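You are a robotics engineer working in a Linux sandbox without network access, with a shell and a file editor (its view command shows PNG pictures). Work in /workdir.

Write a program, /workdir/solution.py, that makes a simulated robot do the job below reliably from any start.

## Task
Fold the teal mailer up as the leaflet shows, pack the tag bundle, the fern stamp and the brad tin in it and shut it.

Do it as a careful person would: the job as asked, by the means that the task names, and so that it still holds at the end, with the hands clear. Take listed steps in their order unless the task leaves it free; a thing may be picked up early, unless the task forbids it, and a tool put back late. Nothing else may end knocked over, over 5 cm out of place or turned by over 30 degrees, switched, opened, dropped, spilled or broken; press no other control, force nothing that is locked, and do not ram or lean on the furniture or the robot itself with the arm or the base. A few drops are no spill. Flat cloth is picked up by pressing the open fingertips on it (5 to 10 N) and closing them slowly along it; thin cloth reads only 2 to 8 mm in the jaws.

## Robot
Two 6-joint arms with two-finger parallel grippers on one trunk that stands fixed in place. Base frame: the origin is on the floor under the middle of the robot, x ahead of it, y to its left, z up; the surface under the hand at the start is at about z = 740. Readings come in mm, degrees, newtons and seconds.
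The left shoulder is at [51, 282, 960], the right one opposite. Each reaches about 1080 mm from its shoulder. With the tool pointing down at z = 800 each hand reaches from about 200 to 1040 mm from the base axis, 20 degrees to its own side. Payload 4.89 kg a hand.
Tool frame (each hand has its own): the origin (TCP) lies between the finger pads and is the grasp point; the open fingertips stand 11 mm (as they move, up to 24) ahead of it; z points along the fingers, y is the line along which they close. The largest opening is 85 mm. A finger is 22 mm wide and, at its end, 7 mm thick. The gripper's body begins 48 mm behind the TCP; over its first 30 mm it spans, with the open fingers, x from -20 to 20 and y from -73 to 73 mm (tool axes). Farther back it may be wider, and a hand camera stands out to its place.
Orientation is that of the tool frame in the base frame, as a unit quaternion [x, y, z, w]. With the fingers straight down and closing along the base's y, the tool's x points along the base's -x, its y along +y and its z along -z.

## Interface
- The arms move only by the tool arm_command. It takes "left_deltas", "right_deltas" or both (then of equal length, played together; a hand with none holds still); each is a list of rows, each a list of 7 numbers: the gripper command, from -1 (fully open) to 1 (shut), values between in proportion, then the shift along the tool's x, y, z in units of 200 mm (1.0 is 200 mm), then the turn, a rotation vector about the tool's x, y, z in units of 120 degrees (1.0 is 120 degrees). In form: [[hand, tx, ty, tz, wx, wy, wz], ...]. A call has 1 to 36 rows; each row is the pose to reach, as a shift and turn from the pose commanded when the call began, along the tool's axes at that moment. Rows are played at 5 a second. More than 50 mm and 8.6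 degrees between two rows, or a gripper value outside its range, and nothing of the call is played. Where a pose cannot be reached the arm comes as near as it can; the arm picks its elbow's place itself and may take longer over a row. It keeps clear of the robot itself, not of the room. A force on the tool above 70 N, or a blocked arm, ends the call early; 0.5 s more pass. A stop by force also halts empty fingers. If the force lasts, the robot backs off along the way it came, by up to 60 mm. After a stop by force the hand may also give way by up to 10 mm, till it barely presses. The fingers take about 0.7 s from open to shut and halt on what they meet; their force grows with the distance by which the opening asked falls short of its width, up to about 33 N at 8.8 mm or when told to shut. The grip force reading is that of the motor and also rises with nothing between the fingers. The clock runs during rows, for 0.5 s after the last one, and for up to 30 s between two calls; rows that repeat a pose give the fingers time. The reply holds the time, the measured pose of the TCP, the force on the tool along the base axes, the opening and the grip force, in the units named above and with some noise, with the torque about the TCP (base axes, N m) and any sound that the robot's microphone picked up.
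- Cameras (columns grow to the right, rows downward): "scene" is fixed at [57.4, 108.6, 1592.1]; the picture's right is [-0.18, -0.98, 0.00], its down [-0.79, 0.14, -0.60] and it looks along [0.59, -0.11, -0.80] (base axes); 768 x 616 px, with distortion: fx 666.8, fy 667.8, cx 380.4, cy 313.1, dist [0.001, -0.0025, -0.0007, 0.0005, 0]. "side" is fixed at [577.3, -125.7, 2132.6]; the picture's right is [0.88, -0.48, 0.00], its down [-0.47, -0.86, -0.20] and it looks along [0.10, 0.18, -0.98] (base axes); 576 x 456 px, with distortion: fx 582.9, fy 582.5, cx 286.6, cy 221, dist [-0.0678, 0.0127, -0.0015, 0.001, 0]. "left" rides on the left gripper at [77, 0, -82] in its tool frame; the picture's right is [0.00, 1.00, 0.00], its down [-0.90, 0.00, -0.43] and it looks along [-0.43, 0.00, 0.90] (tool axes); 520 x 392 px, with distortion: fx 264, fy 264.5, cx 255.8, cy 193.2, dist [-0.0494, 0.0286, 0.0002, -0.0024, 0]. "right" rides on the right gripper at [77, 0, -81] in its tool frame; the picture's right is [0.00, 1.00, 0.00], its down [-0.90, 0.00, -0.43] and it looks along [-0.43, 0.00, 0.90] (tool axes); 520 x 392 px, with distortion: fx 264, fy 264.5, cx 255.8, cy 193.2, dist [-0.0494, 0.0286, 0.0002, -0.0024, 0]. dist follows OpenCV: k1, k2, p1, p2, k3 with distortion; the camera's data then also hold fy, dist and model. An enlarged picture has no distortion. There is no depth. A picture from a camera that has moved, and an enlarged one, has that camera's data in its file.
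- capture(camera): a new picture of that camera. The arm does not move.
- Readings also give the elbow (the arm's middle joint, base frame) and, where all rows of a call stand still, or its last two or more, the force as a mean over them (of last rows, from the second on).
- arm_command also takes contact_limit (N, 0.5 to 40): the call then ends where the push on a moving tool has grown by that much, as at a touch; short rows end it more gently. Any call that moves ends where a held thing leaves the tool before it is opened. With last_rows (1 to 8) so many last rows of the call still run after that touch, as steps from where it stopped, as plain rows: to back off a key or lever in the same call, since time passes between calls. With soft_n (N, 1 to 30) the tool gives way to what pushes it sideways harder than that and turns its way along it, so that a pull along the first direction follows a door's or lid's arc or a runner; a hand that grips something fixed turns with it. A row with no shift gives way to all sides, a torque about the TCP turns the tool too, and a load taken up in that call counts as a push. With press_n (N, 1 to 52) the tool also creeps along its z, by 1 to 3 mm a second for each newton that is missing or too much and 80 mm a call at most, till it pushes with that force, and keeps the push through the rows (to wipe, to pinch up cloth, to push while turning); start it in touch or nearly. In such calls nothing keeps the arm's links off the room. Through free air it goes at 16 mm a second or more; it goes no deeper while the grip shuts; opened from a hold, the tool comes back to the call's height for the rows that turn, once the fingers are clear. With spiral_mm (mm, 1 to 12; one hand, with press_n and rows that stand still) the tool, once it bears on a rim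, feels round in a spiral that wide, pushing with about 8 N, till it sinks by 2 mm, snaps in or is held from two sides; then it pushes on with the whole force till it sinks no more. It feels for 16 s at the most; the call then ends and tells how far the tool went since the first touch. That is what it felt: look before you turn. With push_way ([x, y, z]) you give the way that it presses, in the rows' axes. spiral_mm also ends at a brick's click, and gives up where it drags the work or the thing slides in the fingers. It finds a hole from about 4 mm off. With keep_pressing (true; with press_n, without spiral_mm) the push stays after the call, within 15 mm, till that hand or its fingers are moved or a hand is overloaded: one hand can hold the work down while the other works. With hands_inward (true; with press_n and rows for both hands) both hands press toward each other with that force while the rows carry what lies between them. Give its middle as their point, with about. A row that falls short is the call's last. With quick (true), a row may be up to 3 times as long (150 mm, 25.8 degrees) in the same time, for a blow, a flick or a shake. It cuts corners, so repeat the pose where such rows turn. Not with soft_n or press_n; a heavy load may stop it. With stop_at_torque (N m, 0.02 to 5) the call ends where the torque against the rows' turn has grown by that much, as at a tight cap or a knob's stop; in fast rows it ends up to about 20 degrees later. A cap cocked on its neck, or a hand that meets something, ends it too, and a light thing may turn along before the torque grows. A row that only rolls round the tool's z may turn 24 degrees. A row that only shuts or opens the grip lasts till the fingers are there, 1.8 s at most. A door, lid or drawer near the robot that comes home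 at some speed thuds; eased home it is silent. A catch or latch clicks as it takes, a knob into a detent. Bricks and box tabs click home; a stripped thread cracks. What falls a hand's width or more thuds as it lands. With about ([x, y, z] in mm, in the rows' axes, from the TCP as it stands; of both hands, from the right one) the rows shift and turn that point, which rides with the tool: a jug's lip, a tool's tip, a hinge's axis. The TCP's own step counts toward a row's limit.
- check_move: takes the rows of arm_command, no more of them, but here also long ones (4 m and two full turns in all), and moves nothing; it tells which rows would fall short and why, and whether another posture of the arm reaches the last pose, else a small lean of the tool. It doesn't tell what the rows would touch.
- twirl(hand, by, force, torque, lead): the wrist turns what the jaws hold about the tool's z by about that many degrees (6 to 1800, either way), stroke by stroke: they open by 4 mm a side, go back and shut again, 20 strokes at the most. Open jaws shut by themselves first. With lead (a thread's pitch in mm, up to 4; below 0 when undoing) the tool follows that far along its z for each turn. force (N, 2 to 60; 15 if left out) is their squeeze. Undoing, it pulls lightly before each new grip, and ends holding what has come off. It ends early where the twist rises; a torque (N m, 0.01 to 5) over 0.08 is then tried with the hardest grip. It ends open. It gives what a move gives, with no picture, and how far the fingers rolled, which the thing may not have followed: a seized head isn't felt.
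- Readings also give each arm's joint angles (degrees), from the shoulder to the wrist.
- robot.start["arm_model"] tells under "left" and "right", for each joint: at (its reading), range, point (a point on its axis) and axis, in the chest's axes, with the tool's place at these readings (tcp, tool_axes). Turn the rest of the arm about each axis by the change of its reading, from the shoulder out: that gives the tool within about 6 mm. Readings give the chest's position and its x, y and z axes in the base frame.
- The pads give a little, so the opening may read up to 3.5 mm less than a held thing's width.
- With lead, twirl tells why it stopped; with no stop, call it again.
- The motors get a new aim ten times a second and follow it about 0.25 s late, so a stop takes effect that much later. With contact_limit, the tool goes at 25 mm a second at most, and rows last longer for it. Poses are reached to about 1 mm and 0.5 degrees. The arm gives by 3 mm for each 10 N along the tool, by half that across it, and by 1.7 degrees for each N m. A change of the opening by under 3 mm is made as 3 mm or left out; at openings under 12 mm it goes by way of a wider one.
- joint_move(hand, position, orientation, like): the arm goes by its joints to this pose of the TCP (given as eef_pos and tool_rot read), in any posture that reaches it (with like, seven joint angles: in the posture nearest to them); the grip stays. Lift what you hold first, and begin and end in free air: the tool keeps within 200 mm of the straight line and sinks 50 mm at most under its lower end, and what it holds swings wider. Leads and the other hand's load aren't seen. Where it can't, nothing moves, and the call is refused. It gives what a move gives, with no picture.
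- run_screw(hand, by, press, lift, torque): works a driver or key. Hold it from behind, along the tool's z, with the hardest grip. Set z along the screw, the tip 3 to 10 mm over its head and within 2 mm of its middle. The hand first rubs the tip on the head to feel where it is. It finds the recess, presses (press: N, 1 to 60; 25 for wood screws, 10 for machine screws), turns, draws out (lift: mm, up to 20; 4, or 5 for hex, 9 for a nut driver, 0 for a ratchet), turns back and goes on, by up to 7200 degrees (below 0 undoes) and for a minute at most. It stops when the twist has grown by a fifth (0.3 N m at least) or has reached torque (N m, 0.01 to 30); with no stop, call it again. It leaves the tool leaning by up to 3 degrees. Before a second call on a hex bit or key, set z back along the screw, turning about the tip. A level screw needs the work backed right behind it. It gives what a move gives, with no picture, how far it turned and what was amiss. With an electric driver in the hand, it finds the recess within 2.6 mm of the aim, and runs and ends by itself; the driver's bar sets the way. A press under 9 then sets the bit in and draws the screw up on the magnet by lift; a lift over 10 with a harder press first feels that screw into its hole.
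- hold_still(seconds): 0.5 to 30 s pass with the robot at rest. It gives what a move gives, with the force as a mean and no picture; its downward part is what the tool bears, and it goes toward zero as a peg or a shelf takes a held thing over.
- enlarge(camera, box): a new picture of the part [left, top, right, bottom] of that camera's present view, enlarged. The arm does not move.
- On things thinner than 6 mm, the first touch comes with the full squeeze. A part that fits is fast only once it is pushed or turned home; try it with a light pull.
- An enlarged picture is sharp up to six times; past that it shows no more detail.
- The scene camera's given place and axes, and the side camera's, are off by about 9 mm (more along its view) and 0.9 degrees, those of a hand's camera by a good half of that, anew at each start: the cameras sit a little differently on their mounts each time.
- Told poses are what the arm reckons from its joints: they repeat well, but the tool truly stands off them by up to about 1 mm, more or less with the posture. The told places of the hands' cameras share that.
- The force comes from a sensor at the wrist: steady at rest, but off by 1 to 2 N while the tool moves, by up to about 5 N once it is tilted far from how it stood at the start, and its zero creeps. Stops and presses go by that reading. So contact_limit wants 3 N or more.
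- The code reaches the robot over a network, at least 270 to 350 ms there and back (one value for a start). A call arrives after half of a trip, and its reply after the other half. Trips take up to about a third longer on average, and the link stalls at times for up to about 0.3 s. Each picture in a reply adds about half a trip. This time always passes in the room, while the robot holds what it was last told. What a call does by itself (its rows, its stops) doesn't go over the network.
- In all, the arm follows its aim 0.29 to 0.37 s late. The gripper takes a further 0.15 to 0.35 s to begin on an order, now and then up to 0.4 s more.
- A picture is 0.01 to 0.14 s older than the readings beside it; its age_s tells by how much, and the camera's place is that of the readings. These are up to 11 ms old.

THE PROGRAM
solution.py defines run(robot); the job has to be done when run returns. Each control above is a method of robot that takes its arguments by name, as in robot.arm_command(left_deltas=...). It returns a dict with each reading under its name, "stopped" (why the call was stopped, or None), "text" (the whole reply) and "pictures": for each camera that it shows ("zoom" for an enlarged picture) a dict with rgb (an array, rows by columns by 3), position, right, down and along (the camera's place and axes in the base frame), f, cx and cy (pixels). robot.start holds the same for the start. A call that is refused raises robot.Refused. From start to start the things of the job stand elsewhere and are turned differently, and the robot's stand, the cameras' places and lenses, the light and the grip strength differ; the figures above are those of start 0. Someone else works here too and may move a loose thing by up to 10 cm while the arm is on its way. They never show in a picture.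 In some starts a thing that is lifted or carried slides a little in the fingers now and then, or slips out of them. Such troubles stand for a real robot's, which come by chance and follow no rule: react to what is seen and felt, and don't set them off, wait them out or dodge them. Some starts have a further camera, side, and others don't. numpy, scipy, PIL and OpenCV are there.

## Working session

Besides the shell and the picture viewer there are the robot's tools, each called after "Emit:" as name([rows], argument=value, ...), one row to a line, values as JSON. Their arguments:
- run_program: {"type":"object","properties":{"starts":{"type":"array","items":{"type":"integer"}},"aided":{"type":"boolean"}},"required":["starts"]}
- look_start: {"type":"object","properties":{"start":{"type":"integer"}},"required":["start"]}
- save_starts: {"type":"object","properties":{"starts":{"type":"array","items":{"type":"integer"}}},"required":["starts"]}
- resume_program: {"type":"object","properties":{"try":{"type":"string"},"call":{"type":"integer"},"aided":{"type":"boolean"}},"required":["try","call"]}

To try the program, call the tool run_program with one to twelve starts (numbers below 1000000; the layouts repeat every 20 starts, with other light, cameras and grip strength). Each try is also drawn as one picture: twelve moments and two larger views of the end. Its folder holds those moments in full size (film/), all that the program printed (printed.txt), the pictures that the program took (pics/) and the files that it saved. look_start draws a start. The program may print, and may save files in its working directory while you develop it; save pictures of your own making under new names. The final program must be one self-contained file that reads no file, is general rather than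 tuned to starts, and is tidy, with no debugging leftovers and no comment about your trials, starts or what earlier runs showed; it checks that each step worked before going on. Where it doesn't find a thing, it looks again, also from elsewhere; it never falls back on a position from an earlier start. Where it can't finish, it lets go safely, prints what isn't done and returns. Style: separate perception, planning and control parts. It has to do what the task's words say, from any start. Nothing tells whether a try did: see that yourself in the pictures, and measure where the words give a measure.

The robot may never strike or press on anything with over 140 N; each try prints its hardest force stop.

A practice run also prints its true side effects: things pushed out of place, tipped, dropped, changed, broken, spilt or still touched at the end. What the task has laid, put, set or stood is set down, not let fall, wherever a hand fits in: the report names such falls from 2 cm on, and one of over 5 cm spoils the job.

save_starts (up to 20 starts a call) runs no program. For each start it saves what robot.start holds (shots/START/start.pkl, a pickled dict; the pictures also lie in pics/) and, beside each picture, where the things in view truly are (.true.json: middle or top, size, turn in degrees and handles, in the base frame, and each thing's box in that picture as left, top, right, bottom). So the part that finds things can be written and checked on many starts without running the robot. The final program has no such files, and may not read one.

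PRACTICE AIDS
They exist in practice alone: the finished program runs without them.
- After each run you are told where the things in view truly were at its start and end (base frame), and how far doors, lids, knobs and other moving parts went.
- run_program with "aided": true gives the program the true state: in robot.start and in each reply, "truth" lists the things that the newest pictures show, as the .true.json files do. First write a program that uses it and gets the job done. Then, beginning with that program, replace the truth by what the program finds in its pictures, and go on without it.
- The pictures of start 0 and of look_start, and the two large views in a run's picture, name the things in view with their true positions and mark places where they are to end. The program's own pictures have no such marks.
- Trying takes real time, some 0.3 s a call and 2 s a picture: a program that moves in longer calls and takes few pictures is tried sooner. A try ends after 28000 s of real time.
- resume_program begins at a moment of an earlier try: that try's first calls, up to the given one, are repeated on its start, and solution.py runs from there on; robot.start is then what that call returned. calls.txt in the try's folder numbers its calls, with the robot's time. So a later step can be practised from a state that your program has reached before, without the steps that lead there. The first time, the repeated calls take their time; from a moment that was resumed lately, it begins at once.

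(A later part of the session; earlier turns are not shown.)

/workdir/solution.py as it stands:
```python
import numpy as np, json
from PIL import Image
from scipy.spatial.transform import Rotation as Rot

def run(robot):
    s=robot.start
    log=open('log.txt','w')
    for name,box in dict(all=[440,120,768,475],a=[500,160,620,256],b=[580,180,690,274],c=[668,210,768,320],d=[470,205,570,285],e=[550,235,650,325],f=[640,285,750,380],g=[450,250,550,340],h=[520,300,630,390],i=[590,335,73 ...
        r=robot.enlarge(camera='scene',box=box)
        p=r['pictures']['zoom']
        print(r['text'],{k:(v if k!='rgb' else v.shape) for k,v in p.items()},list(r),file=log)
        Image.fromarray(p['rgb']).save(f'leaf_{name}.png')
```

View /workdir/tmp/leaf.png

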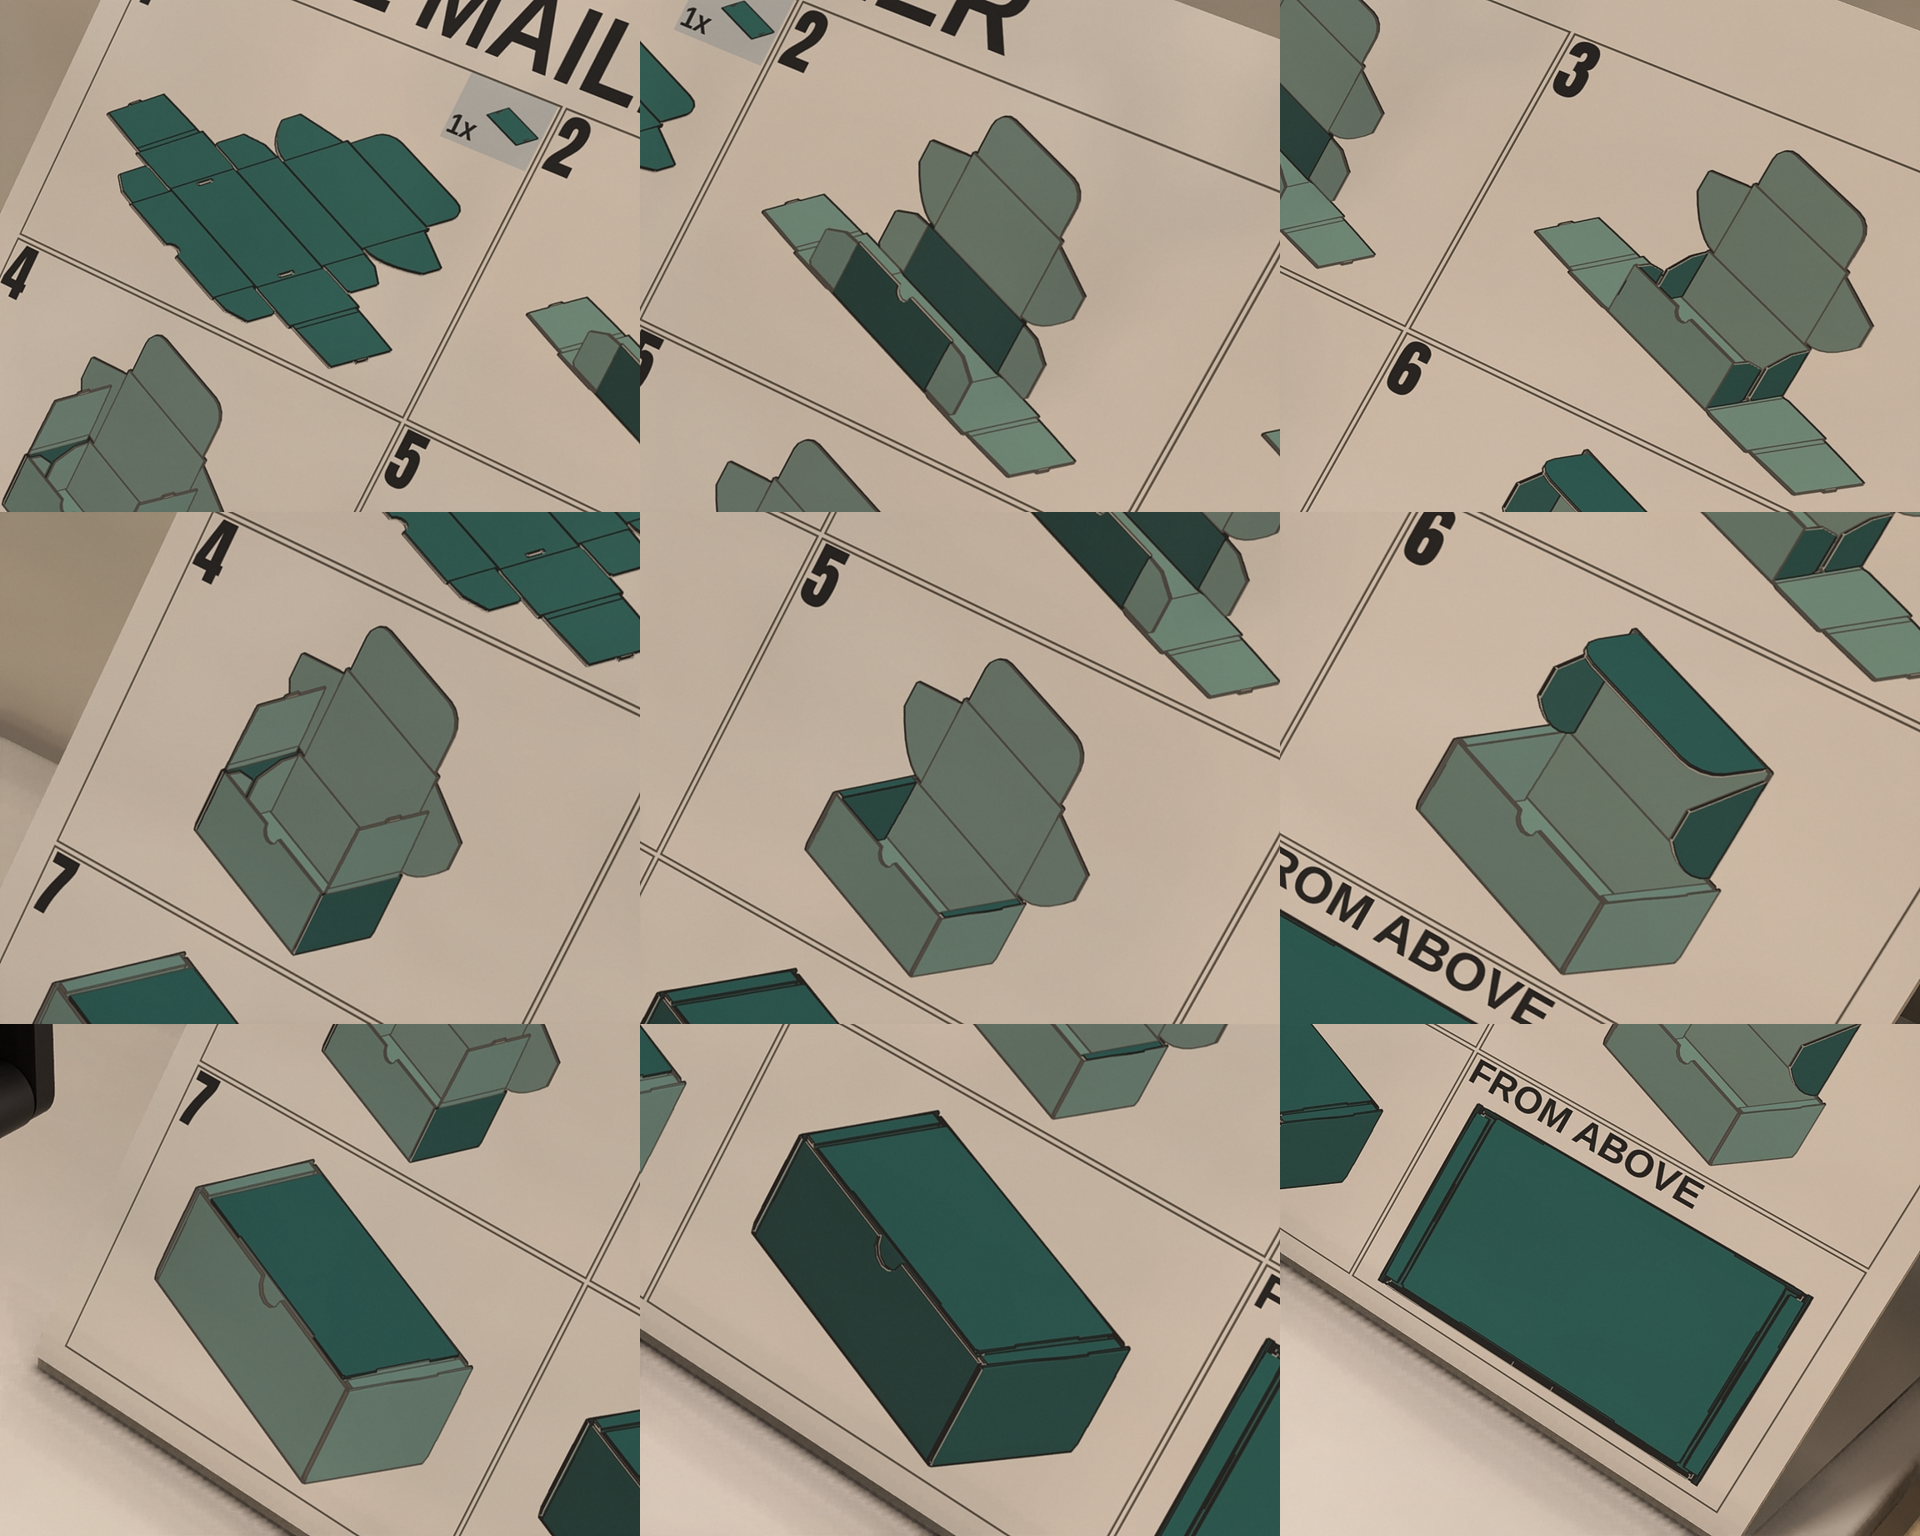

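```bash
mkdir -p /workdir/dev; cd /workdir/dev; cat > lib0.py <<'EOF'
import numpy as np, json, pickle, cv2
from PIL import Image
from scipy.spatial.transform import Rotation as Rot

LOG=open('log.txt','w')
def log(*a):
    print(*a,file=LOG); LOG.flush()
np.set_printoptions(precision=1,suppress=True,linewidth=200)
def unit(v):
    v=np.asarray(v,float); return v/np.linalg.norm(v)
def rot(axis,deg): return Rot.from_rotvec(unit(axis)*np.radians(deg)).as_matrix()
def frame(z,y):
    z=unit(z); y=np.asarray(y,float); y=unit(y-z*(y@z)); return np.column_stack([np.cross(y,z),y,z])
def gcmd(mm): return float(np.clip(1-2*mm/85.0,-1,1))
class Pose:
    def __init__(s,p,R,g): s.p=np.array(p,float); s.R=np.array(R,float); s.g=g
    def but(s,p=None,R=None,g=None): return Pose(s.p if p is None else p, s.R if R is None else R, s.g if g is None else g)
    def moved(s,d): return s.but(p=s.p+np.asarray(d,float))
def between(a,b,t):
    rv=Rot.from_matrix(a.R.T@b.R).as_rotvec()
    return Pose(a.p+(b.p-a.p)*t,a.R@Rot.from_rotvec(rv*t).as_matrix(),b.g)
def nsteps(a,b,mm,deg):
    ang=np.degrees(Rot.from_matrix(a.R.T@b.R).magnitude())
    return max(1,int(np.ceil(max(np.linalg.norm(b.p-a.p)/mm,ang/deg)-1e-9)))
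class Bot:
    def __init__(s,robot,grips=None):
        s.r=robot; s.last=robot.start; s.cmd={}; s.n=0
        for h in ('left','right'):
            s.cmd[h]=s.meas(h)
            if grips and h in grips: s.cmd[h].g=grips[h]
    def meas(s,h):
        o=s.last[h+'_opening']
        return Pose(s.last[h+'_eef_pos'],Rot.from_quat(s.last[h+'_tool_rot']).as_matrix(),85 if o>83 else (0 if o<4 else o))
    def force(s,h): return np.array(s.last[h+'_contact_force'])
    def rows(s,h,ps):
        c=s.cmd[h]
        return [[gcmd(q.g)]+list(c.R.T@(q.p-c.p)/200)+list(np.degrees(Rot.from_matrix(c.R.T@q.R).as_rotvec())/120) for q in ps]
    def play(s,paths,**kw):
        n=max(len(p) for p in paths.values())
        paths={h:p+[p[-1]]*(n-len(p)) for h,p in paths.items()}
        for i in range(0,n,36):
            args={h+'_deltas':[[float(x) for x in r] for r in s.rows(h,p[i:i+36])] for h,p in paths.items()}
            r=s.r.arm_command(**args,**kw); s.last=r; s.n+=1
            for h,p in paths.items():
                q=p[i:i+36][-1]
                s.cmd[h]=q if not (r['stopped'] or 'press_n' in kw or 'soft_n' in kw) else s.meas(h).but(g=q.g)
            if r['stopped']:
                log('STOP',r['stopped']); break
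        return r
    def go(s,left=None,right=None,mm=40,deg=8,**kw):
        w={h:(p if isinstance(p,list) else [p]) for h,p in (('left',left),('right',right)) if p is not None}
        n=max(len(p) for p in w.values())
        w={h:[s.cmd[h]]+p+[p[-1]]*(n-len(p)) for h,p in w.items()}
        out={h:[] for h in w}
        for i in range(n):
            k=max(nsteps(p[i],p[i+1],mm,deg) for p in w.values())
            for h,p in w.items(): out[h]+=[between(p[i],p[i+1],(j+1)/k) for j in range(k)]
        return s.play(out,**kw)
    def shot(s,cam,name,box=None):
        r=s.r.capture(camera=cam) if box is None else s.r.enlarge(camera=cam,box=[int(x) for x in box])
        p=r['pictures'][cam if box is None else 'zoom']
        if name:
            Image.fromarray(p['rgb']).save(name+'.png'); pickle.dump(p,open(name+'.pkl','wb'))
        s.lastshot=r
        return p
def things(r):
    t=r.get('truth',[])
    if isinstance(t,dict): t=t['things']
    return {x['name']:x for x in t}
EOF
cat > e1.py <<'EOF'
def run(robot):
    b=Bot(robot); T=things(robot.start); m=T['teal mailer']
    c=np.array(m['centre']); c[2]=740; B=rot([0,0,1],m['yaw'])
    # camera straight down over the blank
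    R=frame([0,0,-1],[0,1,0])@rot([0,1,0],25.45)
    for i,(u,v,h) in enumerate([(0,80,330),(0,0,200),(0,170,200)]):
        cam=c+B@[u,v,h]
        r=b.go(left=Pose(cam-R@[77,0,-82],R,0))
        log(r['text'],list(r),list(r['pictures']))
        b.shot('left',f'top{i}')
        if i==0:
            for j,box in enumerate([[0,0,260,196],[260,0,520,196],[0,196,260,392],[260,196,520,392],[130,98,390,294]]):
                b.shot('left',f'top{i}_{j}',box)
EOF
cat > mk.sh <<'EOF'
#!/bin/bash
cd /workdir/dev; cat "$@" > ../solution.py
EOF
chmod +x mk.sh; ./mk.sh lib0.py e1.py
cd ..; python3 - <<'EOF'
import json,glob,numpy as np,collections
D=collections.defaultdict(list)
for i in range(20):
    T={}
    for f in glob.glob(f'shots/{i}/pics/*.true.json'):
        for t in json.load(open(f))['things']: T[t['name']]=t
    m=T['teal mailer']; a=np.radians(m['yaw']); B=np.array([[np.cos(a),-np.sin(a)],[np.sin(a),np.cos(a)]])
    for k,t in T.items():
        if 'pivot' in t:
            f=lambda p:B.T@(np.array(p[:2])-m['centre'][:2])
            D[k].append(np.r_[f(t['pivot']),f(t['centre']),f(t['handles'][0]) if 'handles' in t else [0,0],t['shut_open']])
for k in sorted(D): print(k,len(D[k]),np.round(np.mean(D[k],0),1))
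EOF
```

```text
door lever 2 [-219.2  475.2 -249.   507.9 -305.3  446.2    0.    40. ]
teal mailer back wall 20 [ 0.1 51.3  0.1 85.1  0.   0.  90.   0. ]
teal mailer front wall 10 [ -0.1 -51.6  -0.2 -84.7   0.    0.   90.    0. ]
teal mailer left back ear 18 [ -84.8   85.7 -107.6   83.5 -124.4   79.7   90.     0. ]
teal mailer left front ear 8 [ -85.   -85.6 -107.8  -83.5 -124.5  -79.9   90.     0. ]
teal mailer left inner wall 9 [-1.621e+02 -1.000e-01 -1.946e+02  2.000e-01 -2.202e+02  2.000e-01
  9.000e+01  0.000e+00]
teal mailer left lid wing 17 [ -76.7  166.8 -101.4  168.  -126.7  177.5   90.     0. ]
teal mailer left outer wall 16 [-8.830e+01 -1.000e-01 -1.221e+02 -2.000e-01  0.000e+00  0.000e+00
  9.000e+01  0.000e+00]
teal mailer left wall top 12 [-1.553e+02 -1.000e-01 -1.589e+02 -0.000e+00  0.000e+00  0.000e+00
  9.000e+01  0.000e+00]
teal mailer lid 17 [  0.3 118.5   0.4 168.4   0.    0.   90.    0. ]
teal mailer right back ear 17 [ 85.   85.5 107.7  83.2 124.5  79.4  90.    0. ]
teal mailer right front ear 8 [ 84.6 -86.1 107.3 -83.8 124.2 -80.2  90.    0. ]
teal mailer right inner wall 5 [162.1  -0.7 194.7  -0.8 220.2  -0.7  90.    0. ]
teal mailer right lid wing 14 [ 77.5 166.5 102.2 167.6 127.7 176.9  90.    0. ]
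teal mailer right outer wall 15 [ 88.1  -0.4 122.   -0.4   0.    0.   90.    0. ]
teal mailer right wall top 9 [155.1  -0.8 158.8  -0.7   0.    0.   90.    0. ]
teal mailer tuck flap 13 [  0.8 218.2   0.9 248.    0.8 270.3  90.    0. ]
```

Emit:
run_program(starts=[13], aided=true)

```text
start 13: the program ran to its end; ended at 11 s after 11 calls; force stops 0; side effects: none; picture: runs/004_start13/film.png
truly, at the start (base frame, mm): teal mailer middle [580.0, 102.0, 741.0], turned -42.0 degrees; tag bundle middle [836.0, -73.0, 748.0], turned -153.0 degrees; teal mailer inside top [583.0, 105.0, 743.0], turned -42.0 degrees; fern stamp middle [654.0, -94.0, 748.0], turned 26.0 degrees; brad tin middle [746.0, -175.0, 748.0], turned 73.0 degrees; teal mailer left outer wall middle [489.0, 183.0, 741.0], turned to -0.0 degrees (shut 90.0, open 0.0); teal mailer left back ear middle [556.0, 236.0, 741.0], turned to 0.0 degrees (shut 90.0, open 0.0); teal mailer left wall top middle [462.0, 208.0, 741.0], turned to -0.0 degrees (shut 90.0, open 0.0); teal mailer back wall middle [637.0, 165.0, 741.0], turned to -0.0 degrees (shut 90.0, open 0.0); teal mailer left front ear middle [444.0, 112.0, 741.0], turned to -0.0 degrees (shut 90.0, open 0.0); teal mailer left inner wall middle [435.0, 232.0, 741.0], turned to -0.0 degrees (shut 90.0, open 0.0); teal mailer right front ear middle [604.0, -32.0, 741.0], turned to -0.0 degrees (shut 90.0, open 0.0); teal mailer front wall middle [524.0, 39.0, 741.0], turned to 0.0 degrees (shut 90.0, open 0.0); teal mailer left lid wing middle [617.0, 295.0, 741.0], turned to 0.0 degrees (shut 90.0, open 0.0); teal mailer right inner wall middle [725.0, -28.0, 741.0], turned to -0.0 degrees (shut 90.0, open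 0.0); teal mailer lid middle [693.0, 227.0, 741.0], turned to -0.0 degrees (shut 90.0, open 0.0)
truly, at the end (base frame, mm): teal mailer middle [580.0, 102.0, 741.0], turned -42.0 degrees; tag bundle middle [836.0, -73.0, 748.0], turned -153.0 degrees; teal mailer inside top [583.0, 105.0, 743.0], turned -42.0 degrees; fern stamp middle [654.0, -94.0, 748.0], turned 26.0 degrees; brad tin middle [746.0, -175.0, 748.0], turned 73.0 degrees; teal mailer lid middle [693.0, 227.0, 741.0], turned to -0.0 degrees (shut 90.0, open 0.0); teal mailer tuck flap middle [746.0, 287.0, 741.0], turned to -0.0 degrees (shut 90.0, open 0.0); teal mailer right lid wing middle [768.0, 159.0, 741.0], turned to 0.0 degrees (shut 90.0, open 0.0); teal mailer back wall middle [637.0, 165.0, 741.0], turned to -0.0 degrees (shut 90.0, open 0.0); teal mailer left lid wing middle [617.0, 295.0, 741.0], turned to 0.0 degrees (shut 90.0, open 0.0); teal mailer right back ear middle [716.0, 92.0, 741.0], turned to 0.0 degrees (shut 90.0, open 0.0); teal mailer left back ear middle [556.0, 236.0, 741.0], turned to 0.0 degrees (shut 90.0, open 0.0); teal mailer right outer wall middle [671.0, 21.0, 741.0], turned to -0.0 degrees (shut 90.0, open 0.0); teal mailer right wall top middle [698.0, -4.0, 741.0], turned to -0.0 degrees (shut 90.0, open 0.0); teal mailer left outer wall middle [489.0, 183.0, 741.0], turned to -0.0 degrees (shut 90.0, open 0.0); teal mailer right inner wall middle [725.0, -28.0, 741.0], turned to -0.0 degrees (shut 90.0, open 0.0)
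truly, parts that move: teal mailer left outer wall turns from 90 (shut) to 0 (open) degrees: -0 at the start, -0 to -0 on the way, -0 at the end; teal mailer left back ear turns from 90 (shut) to 0 (open) degrees: 0 at the start, 0 to 0 on the way, 0 at the end; teal mailer left wall top turns from 90 (shut) to 0 (open) degrees: -0 at the start, -0 to -0 on the way, -0 at the end; teal mailer back wall turns from 90 (shut) to 0 (open) degrees: -0 at the start, -0 to -0 on the way, -0 at the end; teal mailer left front ear turns from 90 (shut) to 0 (open) degrees: -0 at the start, -0 to -0 on the way, -0 at the end; teal mailer left inner wall turns from 90 (shut) to 0 (open) degrees: -0 at the start, -0 to -0 on the way, -0 at the end; teal mailer right front ear turns from 90 (shut) to 0 (open) degrees: -0 at the start, -0 to -0 on the way, -0 at the end; teal mailer front wall turns from 90 (shut) to 0 (open) degrees: 0 at the start, 0 to 0 on the way, 0 at the end
```

```bash
cd /workdir; ls runs/004*/ runs/004*/pics; head -c 1800 runs/004*/log.txt; cat runs/004*/calls.txt | cut -c1-200
cat > dev/ortho.py <<'EOF'
import numpy as np,cv2,pickle
def project(p,X):
    d=X-p['position']; z=d@p['along']; x=d@p['right']/z; y=d@p['down']/z
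    if 'dist' in p:
        k1,k2,p1,p2,k3=p['dist']; r2=x*x+y*y; f=1+k1*r2+k2*r2*r2+k3*r2**3
        x,y=x*f+2*p1*x*y+p2*(r2+2*x*x),y*f+p1*(r2+2*y*y)+2*p2*x*y
    return np.stack([p['f']*x+p['cx'],p.get('fy',p['f'])*y+p['cy']],-1)
def ortho(p,c,yaw,box,s,z):
    a=np.radians(yaw); u=np.arange(box[0],box[2],1/s); v=np.arange(box[3],box[1],-1/s)
    U,V=np.meshgrid(u,v); X=np.stack([c[0]+U*np.cos(a)-V*np.sin(a),c[1]+U*np.sin(a)+V*np.cos(a),U*0+z],-1)
    m=project(p,X).astype(np.float32)
    return cv2.remap(p['rgb'],m[...,0],m[...,1],cv2.INTER_LINEAR)
EOF
python3 - <<'EOF'
import sys; sys.path.insert(0,'dev')
from ortho import *
out=None
for j in [0,1,2,3,4]:
    p=pickle.load(open(f'runs/004_start13/top0_{j}.pkl','rb'))
    o=ortho(p,(580,102),-42,(-250,-140,250,300),3,742.5)
    if out is None: out=o
    else: m=o.min(-1)>0; m=cv2.erode(m.astype(np.uint8),np.ones((5,5)))>0; out[m]=o[m]
cv2.imwrite('tmp/o.png',out[...,::-1])
EOF
```

```text
runs/004_start13/:
calls.txt
film
film.png
log.txt
pics
printed.txt
solution.py
top0.pkl
top0.png
top0_0.pkl
top0_0.png
top0_1.pkl
top0_1.png
top0_2.pkl
top0_2.png
top0_3.pkl
top0_3.png
top0_4.pkl
top0_4.png
top1.pkl
top1.png
top2.pkl
top2.png

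runs/004_start13/pics:
000_left.json
000_left.png
000_right.json
000_right.png
000_scene.json
000_scene.png
000_side.json
000_side.png
002_left.json
002_left.png
003_zoom.json
003_zoom.png
004_zoom.json
004_zoom.png
005_zoom.json
005_zoom.png
006_zoom.json
006_zoom.png
007_zoom.json
007_zoom.png
010_left.json
010_left.png
012_left.json
012_left.png
time_s: 1.9
left_eef_pos: [667.0, 160.8, 963.1]
left_tool_rot: [0.001, 0.975, -0.001, -0.221]
left_contact_force: [0.3, 0.8, 0.1]
left_moment: [-0.15, 0.03, 0.05]
left_opening: 0.0
left_grasp_force: 28.1
left_joint angles: [9.8, 39.1, 0.0, 60.6, 74.5, 85.7, 8.7]
left_elbow: [323.2, 368.1, 1289.8]
right_eef_pos: [641.4, -252.6, 1017.2]
right_tool_rot: [0.0, 1.0, 0.0, 0.0]
right_contact_force: [-0.1, 0.5, 0.3]
right_moment: [-0.06, -0.01, 0.02]
right_opening: 85.3
right_grasp_force: 0.0
right_joint angles: [3.3, 15.6, 0.0, 90.8, 106.4, 90.0, 3.3]
right_elbow: [174.0, -406.0, 1369.0]
left joints allow a turn about the tool's z of: [180.0, -160.0]
chest position: [0.2, 0.0, 959.9]
chest axes: [[1.0, -0.0001, 0.0001], [0.0001, 1.0, 0.0001], [-0.0001, -0.0001, 1.0]] ['stopped', 'text', 'time_s', 'left_eef_pos', 'left_tool_rot', 'left_contact_force', 'left_moment', 'left_opening', 'left_grasp_force', 'left_joint angles', 'left_elbow', 'right_eef_pos', 'right_tool_rot', 'right_contact_force', 'right_moment', 'right_opening', 'right_grasp_force', 'right_joint angles', 'right_elbow', "left joints allow a turn about the tool's z of", 'chest position', 'chest axes', 'truth', 'pictures'] []
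time_s: 7.3
left_eef_pos: [613.7, 101.6, 832.9]
left_tool_rot: [0.0, 0.975, -0.001, -0.221]
left_contact_force: [0.7, 0.6, -0.9]
left_moment: [-0.12, 0.13, 0.03]
left_opening: 0.0
left_grasp_force: 28.5
left_joint angles: [15.2, 41.6, 0.0, 76.5, 93.4, 83.4, 13.7]
left_elbow: [329.9, 339.0, 1278.2]
right_eef_pos: [641.4, -252.3, 1016.9]
right_tool_rot: [0.0, 1.0, 0.0, 0.0]
right_contact_force: [-0.3, -0.1, 0.0]
right_moment: [0.03, -0.05, 0.01]
right_opening: 85.3
right_grasp_force: 0.0
right_joint angles: [3.3, 15.6, 0.0, 90.8, 106.3, 90.0, 3.3]
right_elbow: [174.0, -406.0, 1369.0]
left joints al1 1.9 s arm_command
2 2.2 s capture
3 2.8 s enlarge
4 3.4 s enlarge
5 4.0 s enlarge
6 4.7 s enlarge
7 5.3 s enlarge
8 7.3 s arm_command
9 7.7 s capture
10 10.0 s arm_command
11 10.3 s capture
```

View /workdir/tmp/o.png

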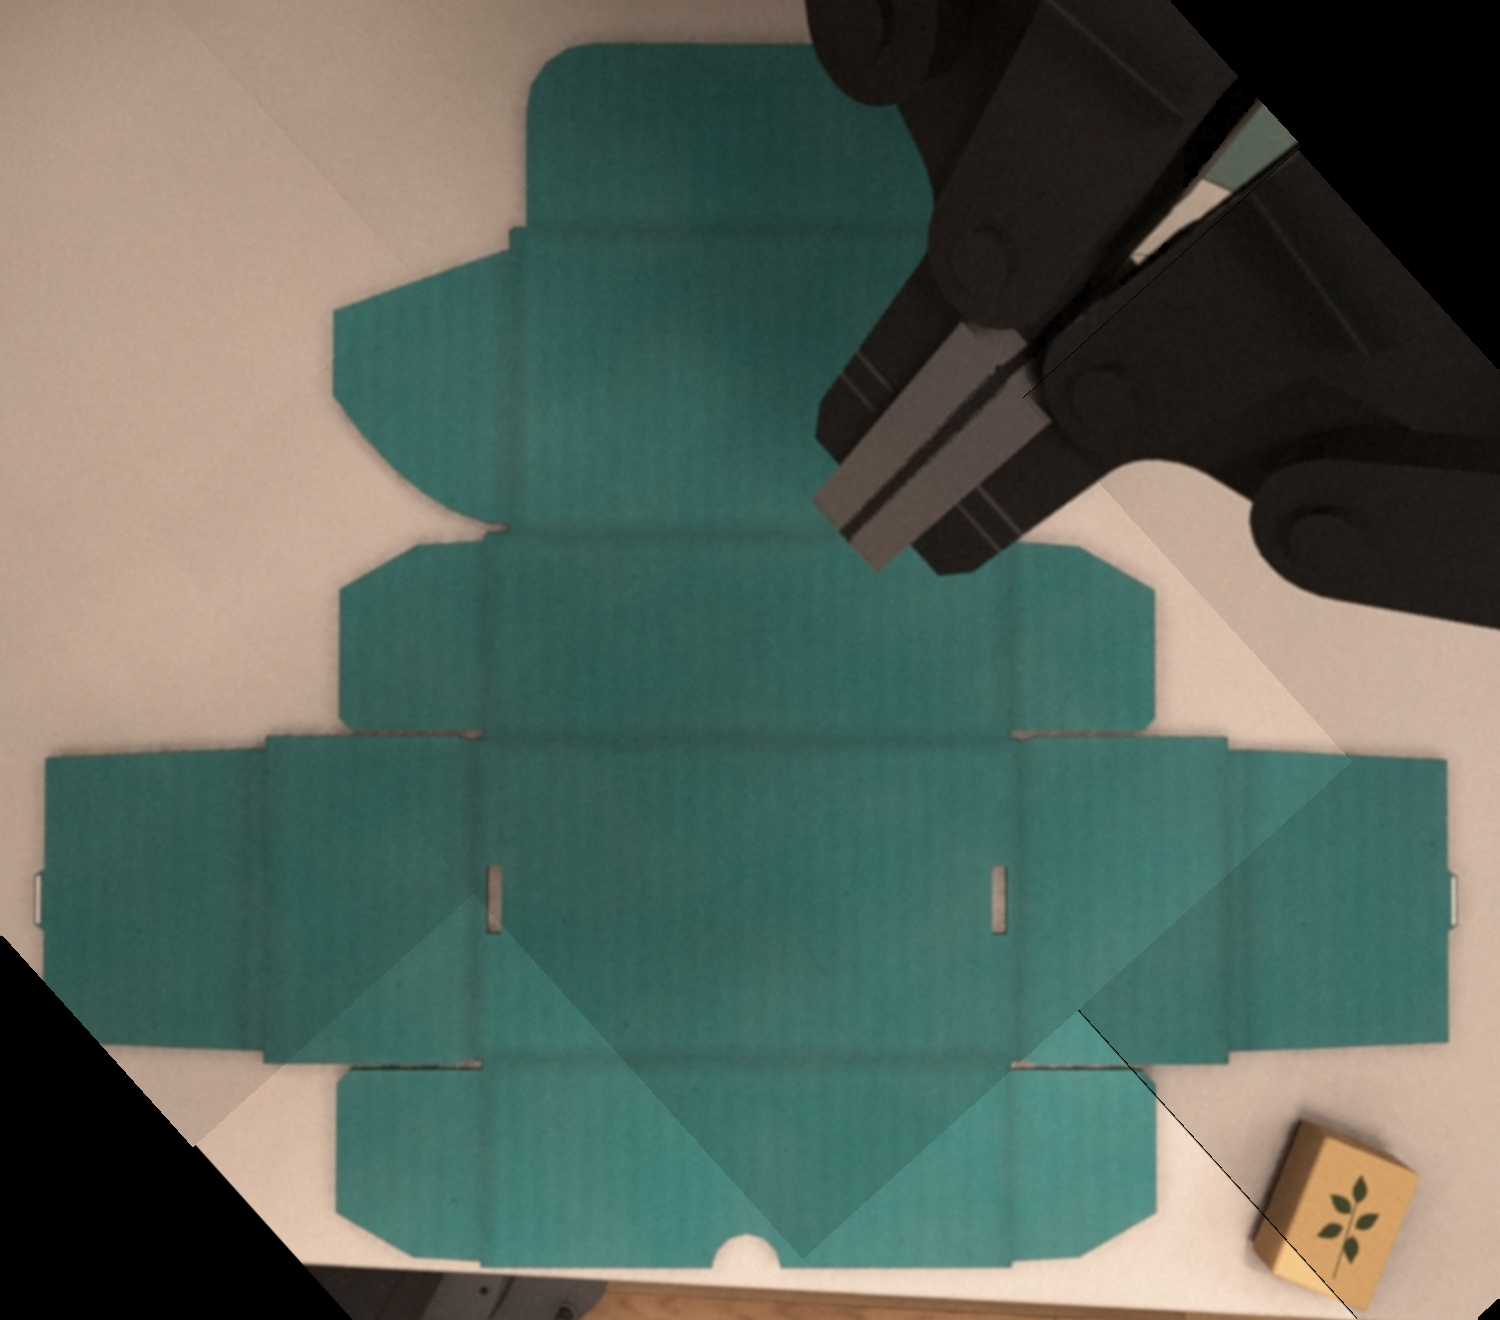

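```bash
cd /workdir/dev; cat > e2.py <<'EOF'
def run(robot):
    b=Bot(robot)
    P=np.array([560,150,950.])
    R0=frame([0,0,-1],[0,1,0])
    # right camera looks along +y at the left gripper
    Rc=frame([0,1,0],[1,0,0])   # x = y cross z = up
    Rc=Rc@rot([0,1,0],25.45)
    cam=P+[0,-330,70]
    r=b.go(left=Pose(P,R0,0),right=Pose(cam-Rc@[77,0,-82],Rc,85))
    log(r['text'])
    for i,(yaw,g) in enumerate([(0,0),(90,0),(90,30),(90,85)]):
        r=b.go(left=[Pose(P,rot([0,0,1],yaw)@R0,g)]*4)
        log(r['text'])
        b.shot('right',f'g{i}',[130,80,390,276])
    b.shot('right','gall')
EOF
./mk.sh lib0.py e2.py
```

```text
(no output)
```

Emit:
run_program(starts=[13])

```text
start 13: the program ran to its end; ended at 18 s after 10 calls; force stops 0; side effects: none; picture: runs/005_start13/film.png
truly, at the start (base frame, mm): teal mailer middle [580.0, 102.0, 741.0], turned -42.0 degrees; tag bundle middle [836.0, -73.0, 748.0], turned -153.0 degrees; teal mailer inside top [583.0, 105.0, 743.0], turned -42.0 degrees; fern stamp middle [654.0, -94.0, 748.0], turned 26.0 degrees; brad tin middle [746.0, -175.0, 748.0], turned 73.0 degrees; teal mailer left outer wall middle [489.0, 183.0, 741.0], turned to -0.0 degrees (shut 90.0, open 0.0); teal mailer left back ear middle [556.0, 236.0, 741.0], turned to 0.0 degrees (shut 90.0, open 0.0); teal mailer left wall top middle [462.0, 208.0, 741.0], turned to -0.0 degrees (shut 90.0, open 0.0); teal mailer back wall middle [637.0, 165.0, 741.0], turned to -0.0 degrees (shut 90.0, open 0.0); teal mailer left front ear middle [444.0, 112.0, 741.0], turned to -0.0 degrees (shut 90.0, open 0.0); teal mailer left inner wall middle [435.0, 232.0, 741.0], turned to -0.0 degrees (shut 90.0, open 0.0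); teal mailer right front ear middle [604.0, -32.0, 741.0], turned to -0.0 degrees (shut 90.0, open 0.0); teal mailer front wall middle [524.0, 39.0, 741.0], turned to 0.0 degrees (shut 90.0, open 0.0); teal mailer left lid wing middle [617.0, 295.0, 741.0], turned to 0.0 degrees (shut 90.0, open 0.0); teal mailer right inner wall middle [725.0, -28.0, 741.0], turned to -0.0 degrees (shut 90.0, open 0.0); teal mailer lid middle [693.0, 227.0, 741.0], turned to -0.0 degrees (shut 90.0, open 0.0)
truly, at the end (base frame, mm): teal mailer middle [580.0, 102.0, 741.0], turned -42.0 degrees; tag bundle middle [836.0, -73.0, 748.0], turned -153.0 degrees; teal mailer inside top [583.0, 105.0, 743.0], turned -42.0 degrees; fern stamp middle [654.0, -94.0, 748.0], turned 26.0 degrees; brad tin middle [746.0, -175.0, 748.0], turned 73.0 degrees; teal mailer left outer wall middle [489.0, 183.0, 741.0], turned to -0.0 degrees (shut 90.0, open 0.0); teal mailer back wall middle [637.0, 165.0, 741.0], turned to -0.0 degrees (shut 90.0, open 0.0); teal mailer left back ear middle [556.0, 236.0, 741.0], turned to 0.0 degrees (shut 90.0, open 0.0); teal mailer left wall top middle [462.0, 208.0, 741.0], turned to -0.0 degrees (shut 90.0, open 0.0); teal mailer front wall middle [524.0, 39.0, 741.0], turned to 0.0 degrees (shut 90.0, open 0.0); teal mailer left front ear middle [444.0, 112.0, 741.0], turned to -0.0 degrees (shut 90.0, open 0.0); teal mailer right front ear middle [604.0, -32.0, 741.0], turned to -0.0 degrees (shut 90.0, open 0.0); teal mailer left inner wall middle [435.0, 232.0, 741.0], turned to -0.0 degrees (shut 90.0, open 0.0); teal mailer lid middle [693.0, 227.0, 741.0], turned to -0.0 degrees (shut 90.0, open 0.0); teal mailer left lid wing middle [617.0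, 295.0, 741.0], turned to 0.0 degrees (shut 90.0, open 0.0); teal mailer right back ear middle [716.0, 92.0, 741.0], turned to 0.0 degrees (shut 90.0, open 0.0)
truly, parts that move: teal mailer left outer wall turns from 90 (shut) to 0 (open) degrees: -0 at the start, -0 to -0 on the way, -0 at the end; teal mailer left back ear turns from 90 (shut) to 0 (open) degrees: 0 at the start, 0 to 0 on the way, 0 at the end; teal mailer left wall top turns from 90 (shut) to 0 (open) degrees: -0 at the start, -0 to -0 on the way, -0 at the end; teal mailer back wall turns from 90 (shut) to 0 (open) degrees: -0 at the start, -0 to -0 on the way, -0 at the end; teal mailer left front ear turns from 90 (shut) to 0 (open) degrees: -0 at the start, -0 to -0 on the way, -0 at the end; teal mailer left inner wall turns from 90 (shut) to 0 (open) degrees: -0 at the start, -0 to -0 on the way, -0 at the end; teal mailer right front ear turns from 90 (shut) to 0 (open) degrees: -0 at the start, -0 to -0 on the way, -0 at the end; teal mailer front wall turns from 90 (shut) to 0 (open) degrees: 0 at the start, 0 to 0 on the way, 0 at the end
```

```bash
cd /workdir; R=$(ls -d runs/* | tail -1); grep -E "STOP|eef|short|rot" $R/log.txt | head; python3 - <<EOF
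import sys; sys.path.insert(0,'dev')
from ortho import *
outs=[]
for j in range(4):
    p=pickle.load(open(f'$R/g{j}.pkl','rb'))
    s=3
    x=np.arange(-110,110,1/s); z=np.arange(190,-40,-1/s); X,Z=np.meshgrid(x,z)
    m=project(p,np.stack([560+X,150+0*X,950+Z],-1)).astype(np.float32)
    o=cv2.remap(p['rgb'],m[...,0],m[...,1],cv2.INTER_LINEAR)
    o=(255*(o/255.)**0.5).astype(np.uint8)
    for k in range(-100,101,20): cv2.line(o,((k+110)*s,0),((k+110)*s,2000),(255,0,0) if k==0 else (0,160,255),1)
    for k in range(-20,190,20): cv2.line(o,(0,(190-k)*s),(2000,(190-k)*s),(255,0,0) if k==0 else (0,160,255),1)
    outs.append(o)
cv2.imwrite('tmp/o.png',np.vstack([np.hstack(outs[:2]),np.hstack(outs[2:])])[...,::-1])
EOF
```

```text
left_eef_pos: [560.2, 149.3, 950.2]
left_tool_rot: [-0.001, 1.0, 0.0, -0.001]
right_eef_pos: [560.2, -72.6, 985.3]
right_tool_rot: [-0.379, -0.379, -0.596, 0.598]
left_eef_pos: [560.2, 149.2, 950.3]
left_tool_rot: [-0.001, 1.0, 0.0, 0.0]
right_eef_pos: [560.2, -72.5, 985.7]
right_tool_rot: [-0.378, -0.378, -0.597, 0.598]
left_eef_pos: [560.2, 149.1, 950.3]
left_tool_rot: [0.708, -0.706, 0.0, 0.001]
```

View /workdir/tmp/o.png

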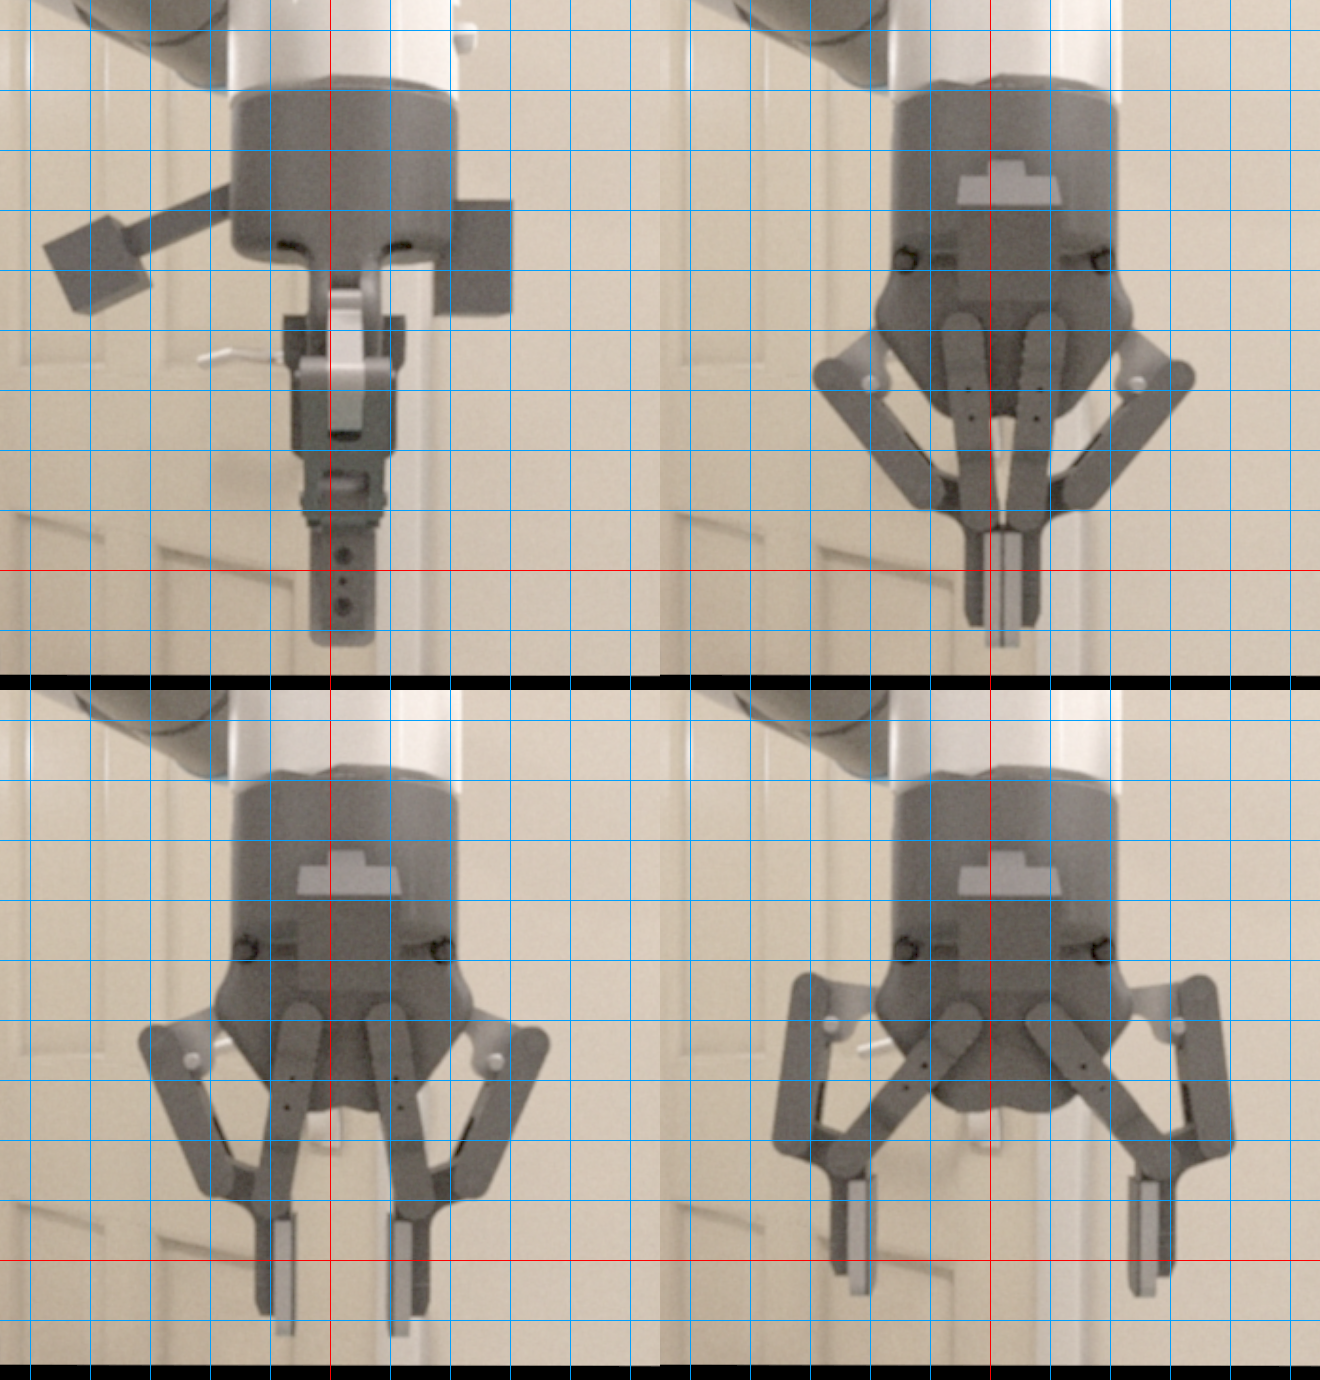

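```bash
cd /workdir/dev; cat >> lib0.py <<'EOF'
SHORT={'front wall':'F','back wall':'B','lid':'lid','tuck flap':'tuck','left front ear':'eLF','right front ear':'eRF','left back ear':'eLB','right back ear':'eRB','left outer wall':'oL','right outer wall':'oR','left wall top':'tL','right wall top':'tR','left inner wall':'iL','right inner wall':'iR','left lid wing':'wL','right lid wing':'wR'}
def angles(r):
    T=things(r); return {v:T['teal mailer '+k]['now'] for k,v in SHORT.items() if 'teal mailer '+k in T}
class Box:
    def __init__(s,c,yaw,z=740.):
        s.c=np.array([c[0],c[1],z],float); s.B=rot([0,0,1],yaw); s.yaw=yaw
    def tip(s,p,z=(0,0,-1),y=(0,1,0),g=0,off=(0,0,24)):
        R=s.B@frame(z,y); return Pose(s.c+s.B@np.asarray(p,float)-R@np.asarray(off,float),R,g)
    def loc(s,q,off=(0,0,24)): return s.B.T@(q.p+q.R@np.asarray(off,float)-s.c)
    def vec(s,v): return s.B@np.asarray(v,float)
def truebox(r):
    T=things(r); m=T['teal mailer']; return Box(m['centre'],m['yaw'])
def state(b,X,tag):
    r=b.last; T=things(r); m=T.get('teal mailer')
    ms='' if m is None else f"box {X.B.T@(np.array(m['centre'])-X.c)} yaw {m['yaw']-X.yaw:.0f} tilt {m['tilt']}"
    snd=[l for l in r['text'].split('\n') if 'sound' in l or 'hear' in l or 'click' in l or 'short' in l]
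    log(f"{tag} t={r['time_s']} L{X.loc(b.meas('left'))} F{X.B.T@b.force('left')} R{X.loc(b.meas('right'))} F{X.B.T@b.force('right')} {ms}",' '.join(f'{k}={v:.0f}' for k,v in angles(r).items() if abs(v)>0.5),*snd)
def lean(deg,az):
    """tool z for a hand whose body leans deg from upright toward azimuth az (box frame)"""
    a=np.radians(az); d=np.radians(deg); return -np.array([np.sin(d)*np.cos(a),np.sin(d)*np.sin(a),np.cos(d)])
EOF
cat > e3.py <<'EOF'
def run(robot):
    b=Bot(robot); X=truebox(robot.start)
    zl=lean(25,160)
    hold=lambda h:X.tip([-50,15,h],zl,[0,1,0])
    pr=lambda v,h:X.tip([40,v,h],[0,0,-1],[-1,0,0])
    b.go(left=hold(100),right=pr(-118-16,100)); state(b,X,'above')
    b.go(left=hold(15),right=pr(-118-16,10)); state(b,X,'low')
    b.go(left=hold(-2),contact_limit=5,mm=2); state(b,X,'touch')
    log(b.last['text'])
    b.go(left=[b.cmd['left'].moved([0,0,-3])]*3); state(b,X,'press')
    b.go(right=pr(-118-16,-5),contact_limit=4,mm=2); state(b,X,'touch')
    z=X.loc(b.meas('right'))[2]
    b.go(right=[pr(-118-16,z+1.5)]*3); state(b,X,'free')
    b.go(right=pr(-118-5,z+1.5),contact_limit=4,mm=1); state(b,X,'edge')
    v=X.loc(b.meas('right'))[1]
    b.shot('scene',None)
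    for a in [0,3,6,10,15,20,30,40,50,60]:
        t=np.radians(a)
        b.go(right=[pr(v+67*(1-np.cos(t)),z+1.5+67*np.sin(t))]*3,mm=5); state(b,X,f'a{a}')
    b.shot('scene','s1')
EOF
./mk.sh lib0.py e3.py
cat > /workdir/dev/last.sh <<'EOF'
#!/bin/bash
cd /workdir; R=$(ls -d runs/* | tail -1); echo $R; cat $R/log.txt; tail -8 $R/printed.txt
EOF
chmod +x /workdir/dev/last.sh
```

```text
(no output)
```

Emit:
run_program(starts=[0], aided=true)

```text
start 0: the program ran to its end; ended at 34 s after 19 calls; force stops 0; side effects: swap box is still touched; picture: runs/006_start0/film.png
truly, at the start (base frame, mm): teal mailer middle [528.0, 232.0, 741.0], turned -49.0 degrees; tag bundle middle [777.0, -167.0, 748.0], turned -110.0 degrees; teal mailer inside top [531.0, 234.0, 743.0], turned -49.0 degrees; fern stamp middle [681.0, -19.0, 748.0], turned -99.0 degrees; brad tin middle [754.0, -53.0, 748.0], turned -142.0 degrees; teal mailer back wall middle [592.0, 287.0, 741.0], turned to -0.0 degrees (shut 90.0, open 0.0); teal mailer right back ear middle [661.0, 205.0, 741.0], turned to 0.0 degrees (shut 90.0, open 0.0); teal mailer left back ear middle [521.0, 368.0, 741.0], turned to 0.0 degrees (shut 90.0, open 0.0); teal mailer front wall middle [464.0, 177.0, 741.0], turned to 0.0 degrees (shut 90.0, open 0.0); teal mailer right outer wall middle [607.0, 139.0, 741.0], turned to -0.0 degrees (shut 90.0, open 0.0); teal mailer left outer wall middle [448.0, 324.0, 741.0], turned to -0.0 degrees (shut 90.0, open 0.0); teal mailer lid middle [656.0, 342.0, 741.0], turned to -0.0 degrees (shut 90.0, open 0.0); teal mailer right front ear middle [534.0, 96.0, 741.0], turned to -0.0 degrees (shut 90.0, open 0.0); teal mailer right wall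 top middle [631.0, 111.0, 741.0], turned to -0.0 degrees (shut 90.0, open 0.0); teal mailer left front ear middle [394.0, 259.0, 741.0], turned to -0.0 degrees (shut 90.0, open 0.0); teal mailer right lid wing middle [721.0, 264.0, 741.0], turned to 0.0 degrees (shut 90.0, open 0.0)
truly, at the end (base frame, mm): teal mailer middle [532.0, 236.0, 741.0], turned -47.0 degrees; tag bundle middle [777.0, -167.0, 748.0], turned -110.0 degrees; teal mailer inside top [535.0, 238.0, 743.0], turned -47.0 degrees; fern stamp middle [681.0, -19.0, 748.0], turned -99.0 degrees; brad tin middle [754.0, -53.0, 748.0], turned -142.0 degrees; teal mailer left outer wall middle [449.0, 325.0, 741.0], turned to 0.0 degrees (shut 90.0, open 0.0); teal mailer left back ear middle [521.0, 371.0, 742.0], turned to 0.0 degrees (shut 90.0, open 0.0); teal mailer front wall middle [470.0, 178.0, 742.0], turned to 0.3 degrees (shut 90.0, open 0.0); teal mailer back wall middle [595.0, 293.0, 741.0], turned to 0.0 degrees (shut 90.0, open 0.0); teal mailer left wall top middle [424.0, 352.0, 742.0], turned to -0.0 degrees (shut 90.0, open 0.0); teal mailer right front ear middle [544.0, 100.0, 742.0], turned to 0.0 degrees (shut 90.0, open 0.0); teal mailer left front ear middle [398.0, 258.0, 742.0], turned to 0.0 degrees (shut 90.0, open 0.0); teal mailer left inner wall middle [400.0, 379.0, 741.0], turned to -0.0 degrees (shut 90.0, open 0.0); teal mailer right outer wall middle [615.0, 146.0, 741.0], turned to -0.0 degrees (shut 90.0, open 0.0); teal mailer left lid wing middle [587.0, 424.0, 742.0], turned to 0.0 degrees (shut 90.0, open 0.0); teal mailer lid middle [656.0, 350.0, 741.0], turned to -0.0 degrees (shut 90.0, open 0.0)
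truly, parts that move: teal mailer back wall turns from 90 (shut) to 0 (open) degrees: -0 at the start, -0 to -0 on the way, 0 at the end; teal mailer right back ear turns from 90 (shut) to 0 (open) degrees: 0 at the start, 0 to 0 on the way, 0 at the end; teal mailer left back ear turns from 90 (shut) to 0 (open) degrees: 0 at the start, 0 to 0 on the way, 0 at the end; teal mailer front wall turns from 90 (shut) to 0 (open) degrees: 0 at the start, 0 to 0.3 on the way, 0.3 at the end; teal mailer right outer wall turns from 90 (shut) to 0 (open) degrees: -0 at the start, -0 to -0 on the way, -0 at the end; teal mailer left outer wall turns from 90 (shut) to 0 (open) degrees: -0 at the start, -0 to -0 on the way, 0 at the end; teal mailer lid turns from 90 (shut) to 0 (open) degrees: -0 at the start, -0 to -0 on the way, -0 at the end; teal mailer right front ear turns from 90 (shut) to 0 (open) degrees: -0 at the start, -0 to -0 on the way, 0 at the end
```

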